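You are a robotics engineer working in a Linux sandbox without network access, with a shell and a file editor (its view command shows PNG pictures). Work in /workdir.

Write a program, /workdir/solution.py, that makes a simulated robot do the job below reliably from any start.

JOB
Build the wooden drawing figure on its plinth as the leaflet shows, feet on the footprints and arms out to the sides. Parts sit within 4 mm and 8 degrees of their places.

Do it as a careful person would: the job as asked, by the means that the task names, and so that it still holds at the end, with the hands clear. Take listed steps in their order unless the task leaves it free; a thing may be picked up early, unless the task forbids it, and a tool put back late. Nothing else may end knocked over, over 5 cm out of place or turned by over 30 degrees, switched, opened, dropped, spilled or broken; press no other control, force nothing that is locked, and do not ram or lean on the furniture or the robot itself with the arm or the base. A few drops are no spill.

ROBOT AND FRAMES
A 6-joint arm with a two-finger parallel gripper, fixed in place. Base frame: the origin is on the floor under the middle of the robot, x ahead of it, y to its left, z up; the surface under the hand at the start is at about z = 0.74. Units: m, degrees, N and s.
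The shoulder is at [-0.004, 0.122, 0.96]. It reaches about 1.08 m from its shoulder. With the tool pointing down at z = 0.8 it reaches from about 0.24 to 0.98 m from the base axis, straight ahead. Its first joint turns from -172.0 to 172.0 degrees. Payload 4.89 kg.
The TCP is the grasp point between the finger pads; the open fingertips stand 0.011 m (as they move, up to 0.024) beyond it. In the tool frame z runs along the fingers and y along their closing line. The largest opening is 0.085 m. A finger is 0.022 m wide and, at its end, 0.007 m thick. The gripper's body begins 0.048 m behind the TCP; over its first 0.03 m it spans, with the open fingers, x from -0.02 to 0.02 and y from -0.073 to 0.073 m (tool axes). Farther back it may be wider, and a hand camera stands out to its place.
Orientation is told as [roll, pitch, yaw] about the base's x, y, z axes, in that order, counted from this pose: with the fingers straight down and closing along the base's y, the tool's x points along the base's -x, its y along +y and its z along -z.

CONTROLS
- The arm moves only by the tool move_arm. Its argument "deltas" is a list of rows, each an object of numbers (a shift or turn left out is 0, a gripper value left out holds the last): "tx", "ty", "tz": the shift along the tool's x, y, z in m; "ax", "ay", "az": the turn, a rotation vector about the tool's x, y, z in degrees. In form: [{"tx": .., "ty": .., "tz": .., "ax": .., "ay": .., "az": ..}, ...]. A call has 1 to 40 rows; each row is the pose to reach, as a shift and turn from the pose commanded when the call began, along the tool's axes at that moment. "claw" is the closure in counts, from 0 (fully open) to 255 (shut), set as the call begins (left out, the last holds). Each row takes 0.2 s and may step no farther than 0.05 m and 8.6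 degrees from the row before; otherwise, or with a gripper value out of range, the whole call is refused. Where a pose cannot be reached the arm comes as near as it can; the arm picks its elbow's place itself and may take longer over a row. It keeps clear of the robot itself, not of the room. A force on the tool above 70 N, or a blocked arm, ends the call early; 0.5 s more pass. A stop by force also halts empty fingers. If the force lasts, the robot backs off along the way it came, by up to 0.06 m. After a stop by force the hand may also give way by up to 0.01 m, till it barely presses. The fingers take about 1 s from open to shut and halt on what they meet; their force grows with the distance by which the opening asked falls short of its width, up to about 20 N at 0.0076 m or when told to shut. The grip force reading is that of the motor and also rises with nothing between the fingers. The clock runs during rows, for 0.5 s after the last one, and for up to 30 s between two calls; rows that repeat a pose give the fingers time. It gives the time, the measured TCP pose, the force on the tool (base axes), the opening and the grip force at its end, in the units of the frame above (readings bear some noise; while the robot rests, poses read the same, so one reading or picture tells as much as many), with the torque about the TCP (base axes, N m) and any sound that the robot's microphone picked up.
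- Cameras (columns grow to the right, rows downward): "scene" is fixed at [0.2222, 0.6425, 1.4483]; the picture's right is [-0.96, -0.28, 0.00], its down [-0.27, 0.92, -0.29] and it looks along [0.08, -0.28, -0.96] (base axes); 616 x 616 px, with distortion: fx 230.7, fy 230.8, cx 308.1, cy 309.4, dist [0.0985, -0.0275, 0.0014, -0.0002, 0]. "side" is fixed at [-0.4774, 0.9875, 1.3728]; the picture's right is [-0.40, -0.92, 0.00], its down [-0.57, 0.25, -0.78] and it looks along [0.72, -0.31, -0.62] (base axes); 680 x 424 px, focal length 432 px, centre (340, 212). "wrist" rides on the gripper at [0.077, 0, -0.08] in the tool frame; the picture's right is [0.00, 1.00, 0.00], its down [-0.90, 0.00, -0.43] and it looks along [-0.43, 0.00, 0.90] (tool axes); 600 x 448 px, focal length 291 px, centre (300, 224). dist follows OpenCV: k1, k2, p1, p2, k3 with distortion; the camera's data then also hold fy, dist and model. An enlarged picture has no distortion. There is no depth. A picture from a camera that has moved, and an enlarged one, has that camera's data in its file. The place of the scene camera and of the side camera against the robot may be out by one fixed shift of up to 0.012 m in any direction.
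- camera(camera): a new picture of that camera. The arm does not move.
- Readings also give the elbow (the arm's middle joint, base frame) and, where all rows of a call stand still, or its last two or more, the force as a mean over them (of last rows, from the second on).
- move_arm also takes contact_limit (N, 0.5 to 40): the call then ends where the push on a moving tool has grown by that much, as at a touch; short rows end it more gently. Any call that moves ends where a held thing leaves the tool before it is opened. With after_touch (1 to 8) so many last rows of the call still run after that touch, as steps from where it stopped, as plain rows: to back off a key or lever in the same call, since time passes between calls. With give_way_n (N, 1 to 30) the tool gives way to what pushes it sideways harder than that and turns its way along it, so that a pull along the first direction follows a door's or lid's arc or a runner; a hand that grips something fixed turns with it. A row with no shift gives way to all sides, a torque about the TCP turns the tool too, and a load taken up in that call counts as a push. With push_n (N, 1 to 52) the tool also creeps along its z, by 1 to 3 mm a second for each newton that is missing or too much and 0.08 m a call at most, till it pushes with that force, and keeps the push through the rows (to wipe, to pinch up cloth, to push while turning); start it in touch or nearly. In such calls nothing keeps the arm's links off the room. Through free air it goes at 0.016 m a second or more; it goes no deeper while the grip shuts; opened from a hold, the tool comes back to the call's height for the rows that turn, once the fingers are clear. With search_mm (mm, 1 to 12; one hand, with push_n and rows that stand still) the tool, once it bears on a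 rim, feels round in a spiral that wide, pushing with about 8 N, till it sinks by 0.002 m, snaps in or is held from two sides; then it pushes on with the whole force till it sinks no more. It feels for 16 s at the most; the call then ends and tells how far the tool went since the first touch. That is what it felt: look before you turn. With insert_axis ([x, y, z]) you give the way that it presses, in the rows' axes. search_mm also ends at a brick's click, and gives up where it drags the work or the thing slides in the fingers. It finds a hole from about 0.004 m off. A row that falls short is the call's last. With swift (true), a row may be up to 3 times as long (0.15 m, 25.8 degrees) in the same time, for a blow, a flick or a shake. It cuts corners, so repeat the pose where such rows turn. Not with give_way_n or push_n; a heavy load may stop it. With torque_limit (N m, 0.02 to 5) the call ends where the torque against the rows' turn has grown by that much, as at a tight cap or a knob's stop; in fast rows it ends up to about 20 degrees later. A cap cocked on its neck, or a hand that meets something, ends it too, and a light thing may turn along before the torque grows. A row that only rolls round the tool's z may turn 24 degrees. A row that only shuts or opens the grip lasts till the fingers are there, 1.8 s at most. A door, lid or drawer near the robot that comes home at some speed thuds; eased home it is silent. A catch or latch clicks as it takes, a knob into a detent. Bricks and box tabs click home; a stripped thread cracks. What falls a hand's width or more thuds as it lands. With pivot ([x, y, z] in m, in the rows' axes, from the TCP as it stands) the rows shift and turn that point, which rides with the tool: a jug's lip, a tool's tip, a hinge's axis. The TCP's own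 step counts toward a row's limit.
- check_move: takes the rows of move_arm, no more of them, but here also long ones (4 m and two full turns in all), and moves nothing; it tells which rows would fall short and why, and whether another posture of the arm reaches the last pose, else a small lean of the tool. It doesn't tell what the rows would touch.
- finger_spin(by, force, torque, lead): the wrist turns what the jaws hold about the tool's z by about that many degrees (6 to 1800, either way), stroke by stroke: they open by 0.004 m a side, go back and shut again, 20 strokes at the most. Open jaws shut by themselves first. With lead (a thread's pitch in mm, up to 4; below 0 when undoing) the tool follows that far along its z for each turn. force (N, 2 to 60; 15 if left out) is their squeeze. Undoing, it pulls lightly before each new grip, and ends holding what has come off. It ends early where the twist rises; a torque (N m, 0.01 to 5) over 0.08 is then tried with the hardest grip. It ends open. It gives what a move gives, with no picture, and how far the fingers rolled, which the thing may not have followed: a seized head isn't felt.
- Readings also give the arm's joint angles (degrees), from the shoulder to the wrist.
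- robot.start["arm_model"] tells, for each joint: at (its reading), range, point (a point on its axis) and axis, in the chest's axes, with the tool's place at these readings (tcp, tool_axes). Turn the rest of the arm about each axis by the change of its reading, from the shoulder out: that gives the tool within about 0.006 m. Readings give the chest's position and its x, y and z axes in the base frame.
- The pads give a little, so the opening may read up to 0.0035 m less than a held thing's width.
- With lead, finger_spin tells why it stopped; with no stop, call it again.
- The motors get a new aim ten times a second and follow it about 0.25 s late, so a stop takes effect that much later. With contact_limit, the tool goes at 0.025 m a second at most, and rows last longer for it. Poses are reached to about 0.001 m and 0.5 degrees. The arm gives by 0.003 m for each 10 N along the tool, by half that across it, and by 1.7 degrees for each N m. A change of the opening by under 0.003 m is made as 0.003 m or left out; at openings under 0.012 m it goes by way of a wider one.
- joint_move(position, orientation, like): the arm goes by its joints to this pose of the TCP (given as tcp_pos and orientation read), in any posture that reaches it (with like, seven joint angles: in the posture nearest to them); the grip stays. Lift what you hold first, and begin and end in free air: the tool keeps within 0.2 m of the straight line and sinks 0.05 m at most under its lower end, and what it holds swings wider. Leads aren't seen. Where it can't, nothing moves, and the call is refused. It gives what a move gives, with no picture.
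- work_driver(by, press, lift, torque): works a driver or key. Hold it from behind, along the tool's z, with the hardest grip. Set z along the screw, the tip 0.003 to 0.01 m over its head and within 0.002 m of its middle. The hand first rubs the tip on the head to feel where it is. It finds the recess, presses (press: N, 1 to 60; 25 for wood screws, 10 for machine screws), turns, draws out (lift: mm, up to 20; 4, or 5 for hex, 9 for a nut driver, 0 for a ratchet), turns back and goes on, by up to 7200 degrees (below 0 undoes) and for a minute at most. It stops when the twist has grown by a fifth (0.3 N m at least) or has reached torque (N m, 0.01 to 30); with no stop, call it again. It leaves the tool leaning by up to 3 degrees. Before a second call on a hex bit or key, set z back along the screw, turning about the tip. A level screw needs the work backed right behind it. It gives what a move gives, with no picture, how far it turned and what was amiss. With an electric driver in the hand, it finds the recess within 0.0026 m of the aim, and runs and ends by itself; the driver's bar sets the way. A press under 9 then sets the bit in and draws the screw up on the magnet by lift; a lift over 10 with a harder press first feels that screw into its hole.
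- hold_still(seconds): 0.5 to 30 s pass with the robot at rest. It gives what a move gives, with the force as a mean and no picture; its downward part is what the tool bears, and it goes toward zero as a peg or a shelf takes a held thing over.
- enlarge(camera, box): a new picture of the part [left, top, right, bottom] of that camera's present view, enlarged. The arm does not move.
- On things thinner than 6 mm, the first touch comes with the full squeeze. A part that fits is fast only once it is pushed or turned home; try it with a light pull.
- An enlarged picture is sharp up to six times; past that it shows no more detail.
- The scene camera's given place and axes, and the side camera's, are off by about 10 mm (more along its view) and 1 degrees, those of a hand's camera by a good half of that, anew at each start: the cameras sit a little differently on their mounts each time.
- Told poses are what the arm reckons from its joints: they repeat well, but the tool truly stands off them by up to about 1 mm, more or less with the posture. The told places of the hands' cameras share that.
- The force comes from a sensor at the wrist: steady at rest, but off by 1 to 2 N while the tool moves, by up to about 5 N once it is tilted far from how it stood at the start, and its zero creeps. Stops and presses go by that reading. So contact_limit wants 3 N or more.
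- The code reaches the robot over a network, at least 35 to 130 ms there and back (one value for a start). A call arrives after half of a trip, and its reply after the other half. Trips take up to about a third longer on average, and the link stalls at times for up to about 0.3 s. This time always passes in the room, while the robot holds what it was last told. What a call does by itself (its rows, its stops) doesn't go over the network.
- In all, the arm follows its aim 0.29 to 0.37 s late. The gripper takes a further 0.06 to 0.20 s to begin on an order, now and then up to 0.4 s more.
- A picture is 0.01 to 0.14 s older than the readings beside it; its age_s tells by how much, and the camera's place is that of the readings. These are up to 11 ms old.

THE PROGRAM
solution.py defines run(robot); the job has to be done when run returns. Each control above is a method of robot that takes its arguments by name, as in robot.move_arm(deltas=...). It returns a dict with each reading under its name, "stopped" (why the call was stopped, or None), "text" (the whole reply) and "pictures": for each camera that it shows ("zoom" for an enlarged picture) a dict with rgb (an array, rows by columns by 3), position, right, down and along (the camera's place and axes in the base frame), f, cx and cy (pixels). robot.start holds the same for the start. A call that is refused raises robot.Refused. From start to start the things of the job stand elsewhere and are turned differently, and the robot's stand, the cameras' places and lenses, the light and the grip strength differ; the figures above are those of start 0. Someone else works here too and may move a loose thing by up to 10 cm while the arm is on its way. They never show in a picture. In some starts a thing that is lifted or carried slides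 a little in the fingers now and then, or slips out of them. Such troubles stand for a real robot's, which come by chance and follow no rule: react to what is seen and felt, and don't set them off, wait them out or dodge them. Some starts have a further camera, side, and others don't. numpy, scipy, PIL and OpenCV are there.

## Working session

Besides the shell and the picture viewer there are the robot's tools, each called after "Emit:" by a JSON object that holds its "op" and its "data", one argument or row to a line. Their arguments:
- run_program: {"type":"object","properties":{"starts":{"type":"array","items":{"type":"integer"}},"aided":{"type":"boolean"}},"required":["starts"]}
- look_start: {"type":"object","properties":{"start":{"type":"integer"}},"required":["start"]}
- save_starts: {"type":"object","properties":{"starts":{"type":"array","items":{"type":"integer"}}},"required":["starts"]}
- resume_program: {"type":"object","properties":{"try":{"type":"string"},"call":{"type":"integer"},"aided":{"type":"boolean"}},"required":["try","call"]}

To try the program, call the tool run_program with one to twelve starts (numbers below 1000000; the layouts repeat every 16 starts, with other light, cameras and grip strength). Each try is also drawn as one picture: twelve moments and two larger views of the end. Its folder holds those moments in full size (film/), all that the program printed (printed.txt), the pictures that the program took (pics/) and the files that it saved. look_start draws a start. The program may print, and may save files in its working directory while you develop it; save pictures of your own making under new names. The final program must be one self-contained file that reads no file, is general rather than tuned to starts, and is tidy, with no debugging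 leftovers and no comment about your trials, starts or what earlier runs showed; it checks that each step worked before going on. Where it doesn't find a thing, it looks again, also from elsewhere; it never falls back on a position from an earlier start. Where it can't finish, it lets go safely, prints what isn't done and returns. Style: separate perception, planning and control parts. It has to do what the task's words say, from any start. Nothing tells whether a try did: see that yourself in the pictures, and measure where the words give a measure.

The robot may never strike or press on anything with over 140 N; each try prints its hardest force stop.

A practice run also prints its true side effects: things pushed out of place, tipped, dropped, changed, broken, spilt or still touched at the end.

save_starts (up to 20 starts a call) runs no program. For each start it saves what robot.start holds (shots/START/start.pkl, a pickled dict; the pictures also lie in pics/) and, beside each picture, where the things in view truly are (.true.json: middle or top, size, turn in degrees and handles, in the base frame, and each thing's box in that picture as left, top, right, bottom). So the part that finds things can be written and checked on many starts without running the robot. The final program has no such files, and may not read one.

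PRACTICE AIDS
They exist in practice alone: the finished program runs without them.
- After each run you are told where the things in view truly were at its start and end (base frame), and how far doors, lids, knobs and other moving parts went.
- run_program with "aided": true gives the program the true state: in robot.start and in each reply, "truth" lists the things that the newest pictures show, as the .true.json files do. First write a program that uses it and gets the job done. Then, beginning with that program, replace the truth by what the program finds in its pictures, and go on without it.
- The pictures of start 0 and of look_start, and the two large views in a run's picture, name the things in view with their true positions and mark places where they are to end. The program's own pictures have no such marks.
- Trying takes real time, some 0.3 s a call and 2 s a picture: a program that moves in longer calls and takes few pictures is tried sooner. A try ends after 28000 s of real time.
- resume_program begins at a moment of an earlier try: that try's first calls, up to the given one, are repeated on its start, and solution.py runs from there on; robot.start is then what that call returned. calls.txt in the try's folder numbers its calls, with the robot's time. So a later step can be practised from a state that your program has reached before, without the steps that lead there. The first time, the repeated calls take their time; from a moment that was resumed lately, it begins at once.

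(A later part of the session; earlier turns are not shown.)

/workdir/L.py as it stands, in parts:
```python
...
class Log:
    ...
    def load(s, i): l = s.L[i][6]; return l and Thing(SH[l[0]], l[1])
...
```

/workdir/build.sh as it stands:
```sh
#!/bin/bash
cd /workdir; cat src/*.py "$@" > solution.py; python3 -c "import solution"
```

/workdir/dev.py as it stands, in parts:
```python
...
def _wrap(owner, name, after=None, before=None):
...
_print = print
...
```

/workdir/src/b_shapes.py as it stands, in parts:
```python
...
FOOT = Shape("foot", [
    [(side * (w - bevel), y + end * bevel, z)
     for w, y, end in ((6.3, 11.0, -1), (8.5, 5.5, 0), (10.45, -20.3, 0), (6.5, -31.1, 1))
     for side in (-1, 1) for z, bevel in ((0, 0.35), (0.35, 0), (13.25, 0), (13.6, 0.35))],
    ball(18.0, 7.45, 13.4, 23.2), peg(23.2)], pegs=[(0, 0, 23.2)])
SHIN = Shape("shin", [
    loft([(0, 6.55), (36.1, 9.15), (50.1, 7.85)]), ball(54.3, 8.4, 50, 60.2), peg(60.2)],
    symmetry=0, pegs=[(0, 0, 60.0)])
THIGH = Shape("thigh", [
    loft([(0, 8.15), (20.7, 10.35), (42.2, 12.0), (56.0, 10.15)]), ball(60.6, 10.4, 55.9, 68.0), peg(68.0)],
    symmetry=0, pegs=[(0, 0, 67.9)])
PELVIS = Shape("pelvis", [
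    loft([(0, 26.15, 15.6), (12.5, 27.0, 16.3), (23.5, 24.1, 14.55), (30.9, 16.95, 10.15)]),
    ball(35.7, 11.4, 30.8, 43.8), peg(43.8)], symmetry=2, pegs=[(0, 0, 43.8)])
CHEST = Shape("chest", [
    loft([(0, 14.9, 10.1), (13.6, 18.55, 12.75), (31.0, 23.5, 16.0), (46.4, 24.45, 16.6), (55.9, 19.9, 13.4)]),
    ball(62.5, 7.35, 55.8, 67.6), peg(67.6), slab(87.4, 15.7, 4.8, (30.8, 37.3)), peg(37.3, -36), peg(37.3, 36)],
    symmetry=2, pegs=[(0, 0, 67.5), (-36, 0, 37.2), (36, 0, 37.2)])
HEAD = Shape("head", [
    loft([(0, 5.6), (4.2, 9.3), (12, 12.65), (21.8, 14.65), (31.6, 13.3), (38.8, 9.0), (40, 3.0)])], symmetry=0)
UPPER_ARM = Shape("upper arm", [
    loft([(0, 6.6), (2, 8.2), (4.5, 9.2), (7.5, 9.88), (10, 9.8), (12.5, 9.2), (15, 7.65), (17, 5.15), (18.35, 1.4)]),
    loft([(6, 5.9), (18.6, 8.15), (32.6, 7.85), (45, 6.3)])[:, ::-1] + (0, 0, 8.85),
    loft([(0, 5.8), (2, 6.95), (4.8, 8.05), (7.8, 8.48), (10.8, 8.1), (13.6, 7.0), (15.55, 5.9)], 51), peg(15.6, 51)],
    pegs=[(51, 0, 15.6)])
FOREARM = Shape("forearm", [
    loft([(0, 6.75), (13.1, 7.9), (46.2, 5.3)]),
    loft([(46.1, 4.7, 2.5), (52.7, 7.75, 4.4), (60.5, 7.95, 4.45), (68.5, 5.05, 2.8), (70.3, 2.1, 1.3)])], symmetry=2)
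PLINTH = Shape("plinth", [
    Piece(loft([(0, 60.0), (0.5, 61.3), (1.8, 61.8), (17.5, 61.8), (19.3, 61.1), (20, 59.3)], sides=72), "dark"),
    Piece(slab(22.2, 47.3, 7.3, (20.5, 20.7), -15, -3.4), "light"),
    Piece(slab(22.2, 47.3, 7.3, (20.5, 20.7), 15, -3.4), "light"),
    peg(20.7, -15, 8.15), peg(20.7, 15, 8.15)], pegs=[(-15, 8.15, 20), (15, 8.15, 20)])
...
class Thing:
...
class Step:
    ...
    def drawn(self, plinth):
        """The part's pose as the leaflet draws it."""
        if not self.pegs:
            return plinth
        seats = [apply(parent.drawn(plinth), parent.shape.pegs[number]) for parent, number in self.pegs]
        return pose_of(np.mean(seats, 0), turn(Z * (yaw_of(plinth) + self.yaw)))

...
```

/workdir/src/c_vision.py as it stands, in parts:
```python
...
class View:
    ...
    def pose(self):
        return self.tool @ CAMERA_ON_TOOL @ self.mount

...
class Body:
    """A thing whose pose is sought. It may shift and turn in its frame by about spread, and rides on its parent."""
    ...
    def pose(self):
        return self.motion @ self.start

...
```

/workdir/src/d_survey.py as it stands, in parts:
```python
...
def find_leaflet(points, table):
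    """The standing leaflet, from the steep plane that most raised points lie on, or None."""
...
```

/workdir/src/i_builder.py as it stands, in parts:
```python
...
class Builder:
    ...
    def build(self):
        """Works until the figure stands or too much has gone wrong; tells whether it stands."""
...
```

```bash
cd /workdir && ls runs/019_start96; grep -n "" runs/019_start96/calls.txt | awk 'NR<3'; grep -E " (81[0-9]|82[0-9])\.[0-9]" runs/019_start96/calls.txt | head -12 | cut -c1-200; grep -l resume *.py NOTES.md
```

```text
calls.txt
film
film.png
log.pkl
notes.txt
pics
printed.txt
solution.py
truth.pkl
1:1 1.7 s move_arm
2:2 3.1 s move_arm
448 811.0 s move_arm
449 811.0 s enlarge
450 815.0 s move_arm
451 815.1 s enlarge
452 817.8 s move_arm
453 817.9 s enlarge
```

```bash
cd /workdir
cat > res.py <<'EOF'


# ---------------- resume harness (not part of the final program) ----------------
RUN, IDX = '019_start96', 204
SH = {s.name: s for s in (FOOT, SHIN, THIGH, PELVIS, CHEST, HEAD, UPPER_ARM, FOREARM, PLINTH)}
def _restore(r, b, robot):
    w = b.world; m = _misc; e = _L[IDX]
    w.table, w.fixed, w.spots, w.margins = m['table'], m['fixed'], m['spots'], m['margins']
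    T = [Thing(SH[n], p) for n, p in e[7]]; P = T[0].pose
    for st in w.steps:
        for t in T:
            if t.shape is st.shape and np.linalg.norm(t.pose[:3, 3] - st.drawn(P)[:3, 3]) < .012 and not st.thing: st.thing = t; T.remove(t); break
    w.loose = T; b.arm.mount, b.arm.white = e[3], tuple(e[4])
    w.leaflet = [l for l in [find_leaflet(w.fixed[w.fixed[:, 2] > w.table + .03][::5], w.table)] if l]
_wrap(Builder, '__init__', _restore)
_run3 = run
def run(robot):
    global _L, _misc
    _L, start, _misc = pickle.load(open(f'/workdir/runs/{RUN}/log.pkl', 'rb'))
    _print(list(robot.start))
    s = dict(robot.hold_still(seconds=.5)); s.update(start); s['pictures'] = robot.camera(camera='wrist')['pictures']
    robot.start = s
    _run3(robot)
EOF
./build.sh dev.py res.py
```

```text
(no output)
```

Emit:
{"op": "resume_program", "data": {
  "try": "019_start96",
  "call": 453
}}

```text
start 96: the program ran to its end; ended at 1310 s after 241 calls; force stops 0; side effects: none; picture: runs/020_start96/film.png
truly, at the start (base frame, m): wooden foot middle [0.062, 0.823, 0.757], turned 27.0 degrees; wooden foot middle [0.13, 0.91, 0.757], turned -178.0 degrees; wooden shin middle [0.084, 0.873, 0.775], turned -123.0 degrees; wooden shin middle [0.199, 0.608, 0.787], turned -76.0 degrees; wooden thigh middle [0.4, 0.642, 0.779], turned -162.0 degrees; wooden thigh middle [0.24, 0.49, 0.779], turned 38.0 degrees; wooden pelvis middle [0.248, 0.759, 0.767], turned 171.0 degrees; wooden chest middle [-0.161, 0.838, 0.779], turned -64.0 degrees; wooden head middle [0.264, 0.634, 0.772], turned -129.0 degrees; wooden upper arm middle [0.497, 0.592, 0.753], turned -64.0 degrees; wooden upper arm middle [0.148, 0.547, 0.753], turned 3.0 degrees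; wooden forearm middle [0.295, 0.531, 0.787], turned -40.0 degrees; wooden forearm middle [0.374, 0.542, 0.787], turned -40.0 degrees
truly, at the end (base frame, m): wooden foot middle [0.118, 0.72, 0.777], turned -46.0 degrees; wooden foot middle [0.14, 0.698, 0.777], turned -45.0 degrees; wooden shin middle [0.147, 0.705, 0.818], turned -63.0 degrees; wooden shin middle [0.126, 0.727, 0.818], turned 89.0 degrees; wooden thigh middle [0.147, 0.706, 0.882], turned 48.0 degrees; wooden thigh middle [0.126, 0.727, 0.882], turned -62.0 degrees; wooden pelvis middle [0.137, 0.717, 0.938], turned 136.0 degrees; wooden chest middle [0.137, 0.717, 0.993], turned -45.0 degrees; wooden head middle [0.137, 0.717, 1.042], turned 122.0 degrees; wooden upper arm middle [0.18, 0.673, 1.002], turned -45.0 degrees; wooden upper arm middle [0.093, 0.76, 1.002], turned 135.0 degrees; wooden forearm middle [0.202, 0.652, 1.036], turned 136.0 degrees; wooden forearm middle [0.071, 0.782, 1.036], turned 135.0 degrees; peg board middle [0.294, 0.57, 0.751], turned -40.0 degrees
['stopped', 'text', 'time', 'tcp_pos', 'orientation', 'contact_force', 'ft_torque', 'opening', 'grasp_force', 'joint angles', 'elbow', 'chest position', 'chest axes', '5.88 times; it has an f, cx and cy of its own', 'pictures', 'arm_model']
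1310s The figure is built.
```

```bash
cd /workdir; grep -vE "  fig|  held" runs/020_start96/notes.txt | cut -c1-200 | head -50
```

```text
[870|0] REVIEW [0.17 0.45 0.77]
[904|8] search [0.13 0.71 0.74]
[928|15] gone upper arm [0.15 0.55 0.75]
[942|21] ident [15, 17, 19] [0.16 0.49] pelvis~:0.75
[942|21] ident [16, 18, 20] [0.16 0.55] upper arm:0.76
[942|21] found ['pelvis~', 'upper arm']
[942|21] found []
[942|21] ===== stage pelvis [0.16 0.49 0.76] cost 5.67 lean 30 -> 49 w 0.054 to [-0.03  0.77  0.74]
[951|23]   locate [21, 22] pelvis [-0.97  0.25 -0.28] [0.04 0.64 0.19] 0.92 0.93
[955|24]   locate [21, 22, 23] pelvis [-0.   -0.06 -0.06] [0.11 0.14 0.04] 0.89 0.92
[960|24]   grip True 0.0538 0.054 F [ 0.6  -0.54  1.29]
[976|25]   STOP stopped in row 10: the force on the tool changed by as much  [] 0.0538 [-23.6 766.4 765.7] [ 0.6 -3.1  0.8]
[976|25]   release F [ 0.6 -3.1  0.8]
[980|25] ===== pelvis [-0.03  0.78  0.76] cost 0.17 lean 0 -> 0 w 0.032600000000000004 to [0.14 0.72 0.91]
[988|27]   locate [25, 26] pelvis [-0.72  6.04  1.37] [-0.03 -0.05  1.5 ] 0.91 0.91
[990|29]   locate [25, 26, 28] pelvis [-0.04  0.11  0.04] [-0.   -0.   -0.41] 0.91 0.96
[996|29]   grip True 0.032 0.0326 F [0.38 0.09 0.58]
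[1013|32]   INSERT err [ 0.21 -0.16  0.45] dF tool [-0.34  0.05 -2.01]
[1013|32]   release F [0.6  0.06 1.78]
[1021|34] ===== chest [-0.16  0.84  0.77] cost 0.00 lean 0 -> 0 w 0.0332 to [0.14 0.72 0.95]
[1032|36]   locate [34, 35] chest [ 0.45 -0.37  0.74] [-0.09 -0.08 -0.04] 0.88 0.91
[1034|38]   locate [34, 35, 37] chest [ 0.04 -0.02 -0.05] [ 0.   -0.01  0.02] 0.87 0.9
[1039|38]   grip True 0.0328 0.0332 F [0.5  0.15 0.75]
[1055|41]   INSERT err [0.15 0.53 0.13] dF tool [ 0.   -0.04 -0.48]
[1055|41]   release F [0.63 0.19 0.06]
[1063|43] ===== head [0.26 0.63 0.77] cost 0.00 lean 0 -> 0 w 0.0293 to [0.14 0.72 1.02]
[1072|45]   locate [43, 44] head [-0.   -0.39 -0.53] [-0.04 -0.14  0.  ] 0.91 0.95
[1075|47]   locate [43, 44, 46] head [-0.06 -0.07  0.2 ] [-0. -0.  0.] 0.91 0.98
[1080|47]   grip True 0.0289 0.0293 F [0.61 0.11 0.75]
[1096|50]   INSERT err [-0.26  0.09  0.2 ] dF tool [ 0.11 -0.27 -0.29]
[1096|50]   release F [0.31 0.28 0.32]
[1104|52] ===== right upper arm [0.16 0.55 0.75] cost 0.39 lean 0 -> 0 w 0.016100000000000003 to [0.11 0.74 0.99]
[1116|54]   locate [52, 53] upper arm [-0.24 -0.6  -0.24] [ 0.02 -0.24 -0.04] 0.92 0.96
[1118|56]   locate [52, 53, 55] upper arm [-0.06  0.02  0.05] [ 0.   -0.    0.03] 0.9 0.96
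[1123|56]   grip True 0.0156 0.0161 F [0.51 0.18 0.49]
[1148|59]   INSERT err [0.52 0.35 0.44] dF tool [-0.12 -0.08 -0.33]
[1148|59]   release F [0.53 0.18 0.33]
[1156|61] ===== left upper arm [0.5  0.59 0.75] cost 0.44 lean 0 -> 1 w 0.016100000000000003 to [0.16 0.69 0.99]
[1166|63]   locate [61, 62] upper arm [-0.81 -0.45  0.82] [ 0.01 -0.37 -0.  ] 0.89 0.98
[1168|65]   locate [61, 62, 64] upper arm [-0.02  0.03  0.01] [ 0.   -0.01 -0.06] 0.91 0.93
[1173|65]   grip True 0.0156 0.0161 F [0.42 0.46 0.69]
[1196|68]   INSERT err [0.05 0.46 0.17] dF tool [ 0.09  0.21 -0.5 ]
[1196|68]   release F [0.42 0.44 0.38]
[1203|70] ===== right forearm [0.37 0.54 0.78] cost 0.88 lean 10 -> 5 w 0.009000000000000001 to [0.07 0.78 1.  ]
[1213|72]   locate [70, 71] forearm [-0.22  0.04 -0.1 ] [-0.07 -0.04 -3.03] 0.98 1.0
[1216|74]   locate [70, 71, 73] forearm [-0.05  0.02  0.06] [-0.    0.   -0.04] 0.97 1.0
[1222|74]   grip True 0.0086 0.009 F [0.46 1.02 0.57]
[1244|77]   INSERT err [ 0.2   0.41 -0.04] dF tool [ 0.25 -0.06  0.02]
[1244|77]   release F [0.4  0.25 0.4 ]
[1252|79] ===== left forearm [0.3  0.53 0.78] cost 0.15 lean 0 -> 5 w 0.009000000000000001 to [0.2  0.65 1.  ]
```

View /workdir/runs/020_start96/film.png

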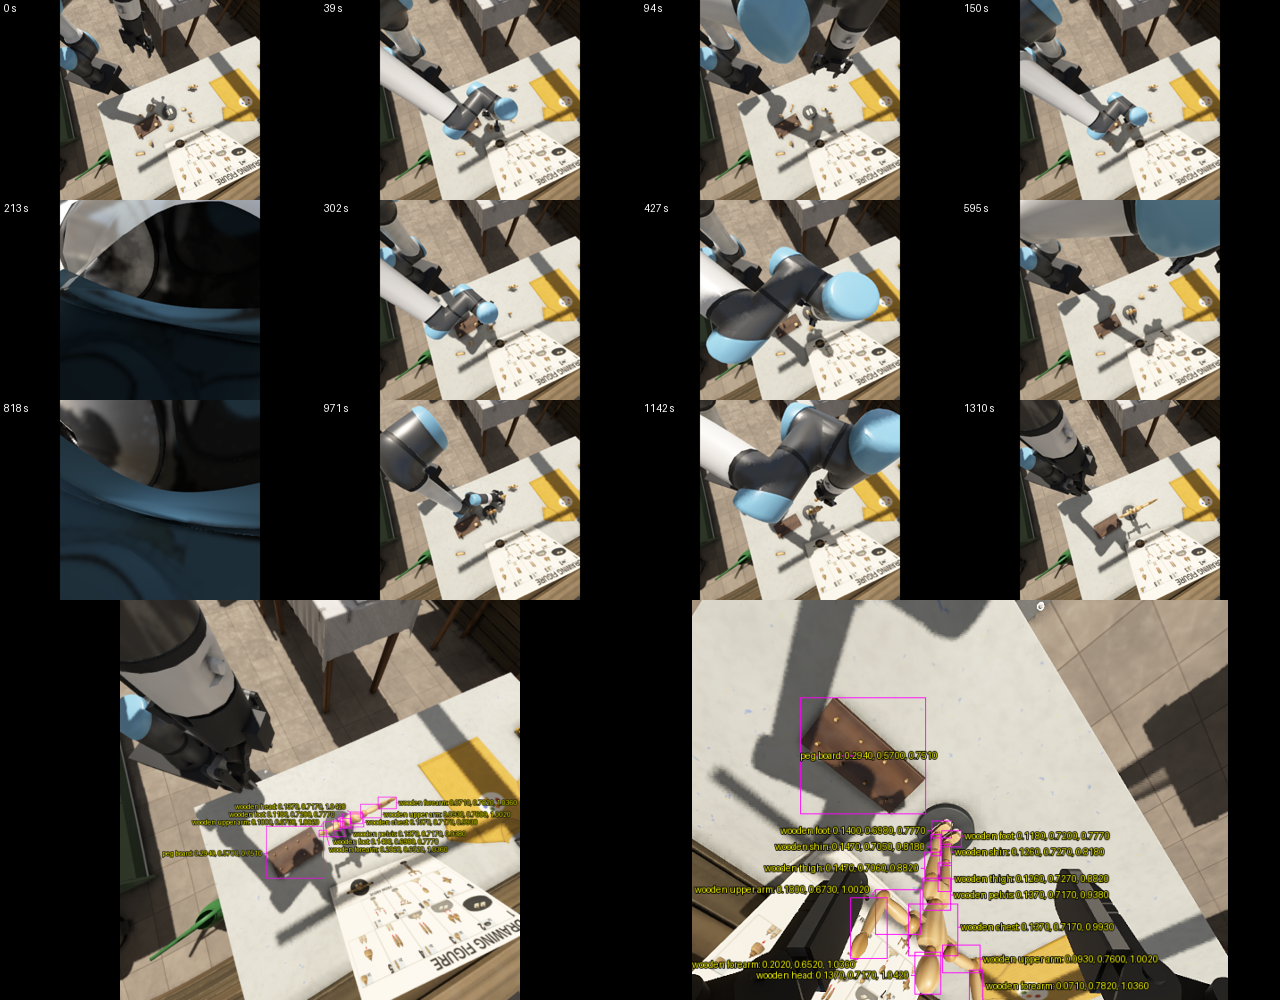

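```bash
cd /workdir && ./build.sh dev.py
```

```text
(no output)
```

Emit:
{"op": "run_program", "data": {
  "starts": [118,124,122,112]
}}

```text
start 118: the program ran to its end; ended at 1385 s after 711 calls; force stops 0; side effects: none; picture: runs/021_start118/film.png
truly, at the start (base frame, m): wooden foot middle [0.175, 0.869, 0.757], turned 42.0 degrees; wooden foot middle [0.092, 0.672, 0.757], turned 81.0 degrees; wooden shin middle [0.259, 0.63, 0.749], turned 103.0 degrees; wooden shin middle [0.547, 0.561, 0.775], turned 149.0 degrees; wooden thigh middle [0.113, 0.753, 0.779], turned -121.0 degrees; wooden thigh middle [0.43, 0.742, 0.751], turned -47.0 degrees; wooden pelvis middle [0.216, 0.552, 0.767], turned -47.0 degrees; wooden chest middle [0.112, 0.961, 0.779], turned -66.0 degrees; wooden head middle [0.294, 0.502, 0.76], turned 140.0 degrees; wooden upper arm middle [0.221, 0.912, 0.753], turned 160.0 degrees; wooden upper arm middle [0.366, 0.438, 0.753], turned -165.0 degrees; wooden forearm middle [0.411, 0.603, 0.787], turned -35.0 degrees; wooden forearm middle [0.489, 0.622, 0.787], turned -35.0 degrees; peg board middle [0.407, 0.642, 0.751], turned -35.0 degrees
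truly, at the end (base frame, m): wooden foot middle [0.246, 0.733, 0.777], turned -44.0 degrees; wooden foot middle [0.225, 0.755, 0.777], turned -46.0 degrees; wooden shin middle [0.253, 0.741, 0.818], turned -72.0 degrees; wooden shin middle [0.232, 0.762, 0.818], turned -66.0 degrees; wooden thigh middle [0.232, 0.762, 0.882], turned 44.0 degrees; wooden thigh middle [0.254, 0.741, 0.882], turned 28.0 degrees; wooden pelvis middle [0.243, 0.752, 0.938], turned -42.0 degrees; wooden chest middle [0.243, 0.752, 0.993], turned 135.0 degrees; wooden head middle [0.243, 0.752, 1.042], turned -117.0 degrees; wooden upper arm middle [0.286, 0.708, 1.002], turned -45.0 degrees; wooden upper arm middle [0.2, 0.796, 1.002], turned 134.0 degrees; wooden forearm middle [0.178, 0.817, 1.036], turned -45.0 degrees; wooden forearm middle [0.308, 0.686, 1.036], turned 135.0 degrees
146s Trouble: the chest slipped out of the fingers.
898s The right upper arm has slid in the fingers.
1024s Trouble: the forearm slipped out of the fingers.
1243s The left forearm has slid in the fingers.
1299s The left forearm has slid in the fingers.
1385s The figure is built.

start 124: the program ran to its end; ended at 1967 s after 1032 calls; force stops 0; side effects: figure forearm on the floor; picture: runs/021_start124/film.png
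truly, at the start (base frame, m): wooden foot middle [0.31, 0.936, 0.757], turned 74.0 degrees; wooden foot middle [0.235, 0.971, 0.757], turned 81.0 degrees; wooden shin middle [0.221, 0.679, 0.775], turned 99.0 degrees; wooden shin middle [0.306, 0.75, 0.787], turned 177.0 degrees; wooden thigh middle [0.442, 0.81, 0.779], turned 16.0 degrees; wooden thigh middle [0.526, 0.623, 0.779], turned 137.0 degrees; wooden pelvis middle [-0.002, 0.8, 0.767], turned 64.0 degrees; wooden chest middle [0.021, 0.983, 0.779], turned 112.0 degrees; wooden head middle [0.083, 0.767, 0.76], turned 130.0 degrees; wooden upper arm middle [0.087, 0.848, 0.753], turned 112.0 degrees; wooden upper arm middle [0.298, 0.554, 0.753], turned 35.0 degrees; wooden forearm middle [0.388, 0.644, 0.787], turned -38.0 degrees; wooden forearm middle [0.467, 0.658, 0.787], turned -38.0 degrees; peg board middle [0.386, 0.683, 0.751], turned -38.0 degrees; figure plinth middle [0.237, 0.816, 0.755], turned -45.0 degrees
truly, at the end (base frame, m): wooden foot middle [0.246, 0.804, 0.777], turned -45.0 degrees; wooden foot middle [0.225, 0.826, 0.777], turned -46.0 degrees; wooden shin middle [0.232, 0.833, 0.818], turned -149.0 degrees; wooden shin middle [0.254, 0.812, 0.818], turned -109.0 degrees; wooden thigh middle [0.254, 0.811, 0.882], turned 16.0 degrees; wooden thigh middle [0.232, 0.833, 0.882], turned -73.0 degrees; wooden pelvis middle [0.243, 0.823, 0.938], turned 135.0 degrees; wooden chest middle [0.243, 0.823, 0.993], turned 135.0 degrees; wooden head middle [0.243, 0.823, 1.042], turned -3.0 degrees; wooden upper arm middle [0.286, 0.779, 1.003], turned -45.0 degrees; wooden upper arm middle [0.199, 0.866, 1.002], turned 135.0 degrees; wooden forearm middle [0.178, 0.888, 1.036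], turned -44.0 degrees; wooden forearm middle [0.307, 0.11, 0.006], turned -82.0 degrees
522s Trouble: the upper arm slipped out of the fingers.
838s The right forearm has slid in the fingers.
852s Trouble: the forearm slipped out of the fingers.
949s Trouble: the forearm slipped out of the fingers.
1052s The right forearm has slid in the fingers.
1088s Trouble: the forearm is not where it was.
1234s The right forearm has slid in the fingers.
1344s Trouble: the forearm slipped out of the fingers.
1552s Trouble: the left forearm is missing or can't be taken.
1753s Trouble: the left forearm is missing or can't be taken.
1962s Trouble: the left forearm is missing or can't be taken.
1967s Not done: left forearm

start 122: the program ran to its end; ended at 886 s after 490 calls; force stops 0; side effects: none; picture: runs/021_start122/film.png
truly, at the start (base frame, m): wooden foot middle [0.28, 0.806, 0.757], turned -57.0 degrees; wooden foot middle [0.014, 0.888, 0.757], turned 4.0 degrees; wooden shin middle [0.424, 0.64, 0.775], turned -95.0 degrees; wooden shin middle [0.356, 0.472, 0.775], turned 21.0 degrees; wooden thigh middle [0.084, 0.809, 0.779], turned 137.0 degrees; wooden thigh middle [0.424, 0.455, 0.779], turned 40.0 degrees; wooden pelvis middle [0.14, 0.972, 0.767], turned 88.0 degrees; wooden chest middle [0.215, 0.875, 0.779], turned 58.0 degrees; wooden head middle [0.357, 0.723, 0.76], turned -56.0 degrees; wooden upper arm middle [0.131, 0.553, 0.753], turned -145.0 degrees; wooden upper arm middle [0.1, 0.476, 0.753], turned -39.0 degrees; wooden forearm middle [0.356, 0.55, 0.787], turned -45.0 degrees; wooden forearm middle [0.435, 0.555, 0.787], turned -45.0 degrees
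truly, at the end (base frame, m): wooden foot middle [0.19, 0.719, 0.777], turned -46.0 degrees; wooden foot middle [0.211, 0.698, 0.777], turned -45.0 degrees; wooden shin middle [0.197, 0.727, 0.818], turned 28.0 degrees; wooden shin middle [0.218, 0.706, 0.818], turned -158.0 degrees; wooden thigh middle [0.197, 0.727, 0.882], turned -133.0 degrees; wooden thigh middle [0.218, 0.706, 0.882], turned 116.0 degrees; wooden pelvis middle [0.208, 0.716, 0.938], turned -47.0 degrees; wooden chest middle [0.208, 0.716, 0.993], turned -45.0 degrees; wooden head middle [0.208, 0.716, 1.042], turned 80.0 degrees; wooden upper arm middle [0.252, 0.673, 1.002], turned -44.0 degrees; wooden upper arm middle [0.164, 0.76, 1.002], turned 135.0 degrees; wooden forearm middle [0.274, 0.651, 1.036], turned 137.0 degrees; wooden forearm middle [0.143, 0.781, 1.036], turned -44.0 degrees
716s The left forearm has slid in the fingers.
764s The left forearm has slid in the fingers.
816s The left forearm has slid in the fingers.
886s The figure is built.

start 112: the program ran to its end; ended at 860 s after 507 calls; force stops 0; side effects: none; picture: runs/021_start112/film.png
truly, at the start (base frame, m): wooden foot middle [0.062, 0.823, 0.757], turned 27.0 degrees; wooden foot middle [0.13, 0.91, 0.757], turned -178.0 degrees; wooden shin middle [0.084, 0.873, 0.775], turned -123.0 degrees; wooden shin middle [0.199, 0.608, 0.787], turned -76.0 degrees; wooden thigh middle [0.4, 0.642, 0.779], turned -162.0 degrees; wooden thigh middle [0.24, 0.49, 0.779], turned 38.0 degrees; wooden pelvis middle [0.248, 0.759, 0.767], turned 171.0 degrees; wooden chest middle [-0.161, 0.838, 0.779], turned -64.0 degrees; wooden head middle [0.264, 0.634, 0.772], turned -129.0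 degrees; wooden upper arm middle [0.497, 0.592, 0.753], turned -64.0 degrees; wooden upper arm middle [0.148, 0.547, 0.753], turned 3.0 degrees; wooden forearm middle [0.295, 0.531, 0.787], turned -40.0 degrees; wooden forearm middle [0.374, 0.542, 0.787], turned -40.0 degrees; peg board middle [0.294, 0.57, 0.751], turned -40.0 degrees
truly, at the end (base frame, m): wooden foot middle [0.119, 0.72, 0.777], turned -45.0 degrees; wooden foot middle [0.14, 0.699, 0.777], turned -44.0 degrees; wooden shin middle [0.147, 0.706, 0.818], turned -123.0 degrees; wooden shin middle [0.126, 0.727, 0.818], turned 150.0 degrees; wooden thigh middle [0.126, 0.727, 0.882], turned -162.0 degrees; wooden thigh middle [0.147, 0.706, 0.882], turned -173.0 degrees; wooden pelvis middle [0.137, 0.717, 0.938], turned 134.0 degrees; wooden chest middle [0.137, 0.717, 0.993], turned -45.0 degrees; wooden head middle [0.137, 0.717, 1.042], turned -89.0 degrees; wooden upper arm middle [0.093, 0.76, 1.002], turned 136.0 degrees; wooden upper arm middle [0.181, 0.673, 1.002], turned -45.0 degrees; wooden forearm middle [0.202, 0.652, 1.036], turned -45.0 degrees; wooden forearm middle [0.072, 0.782, 1.036], turned 136.0 degrees; peg board middle [0.294, 0.57, 0.751], turned -40.0 degrees
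211s Trouble: the shin slipped out of the fingers.
308s The right shin has slid in the fingers.
860s The figure is built.
```

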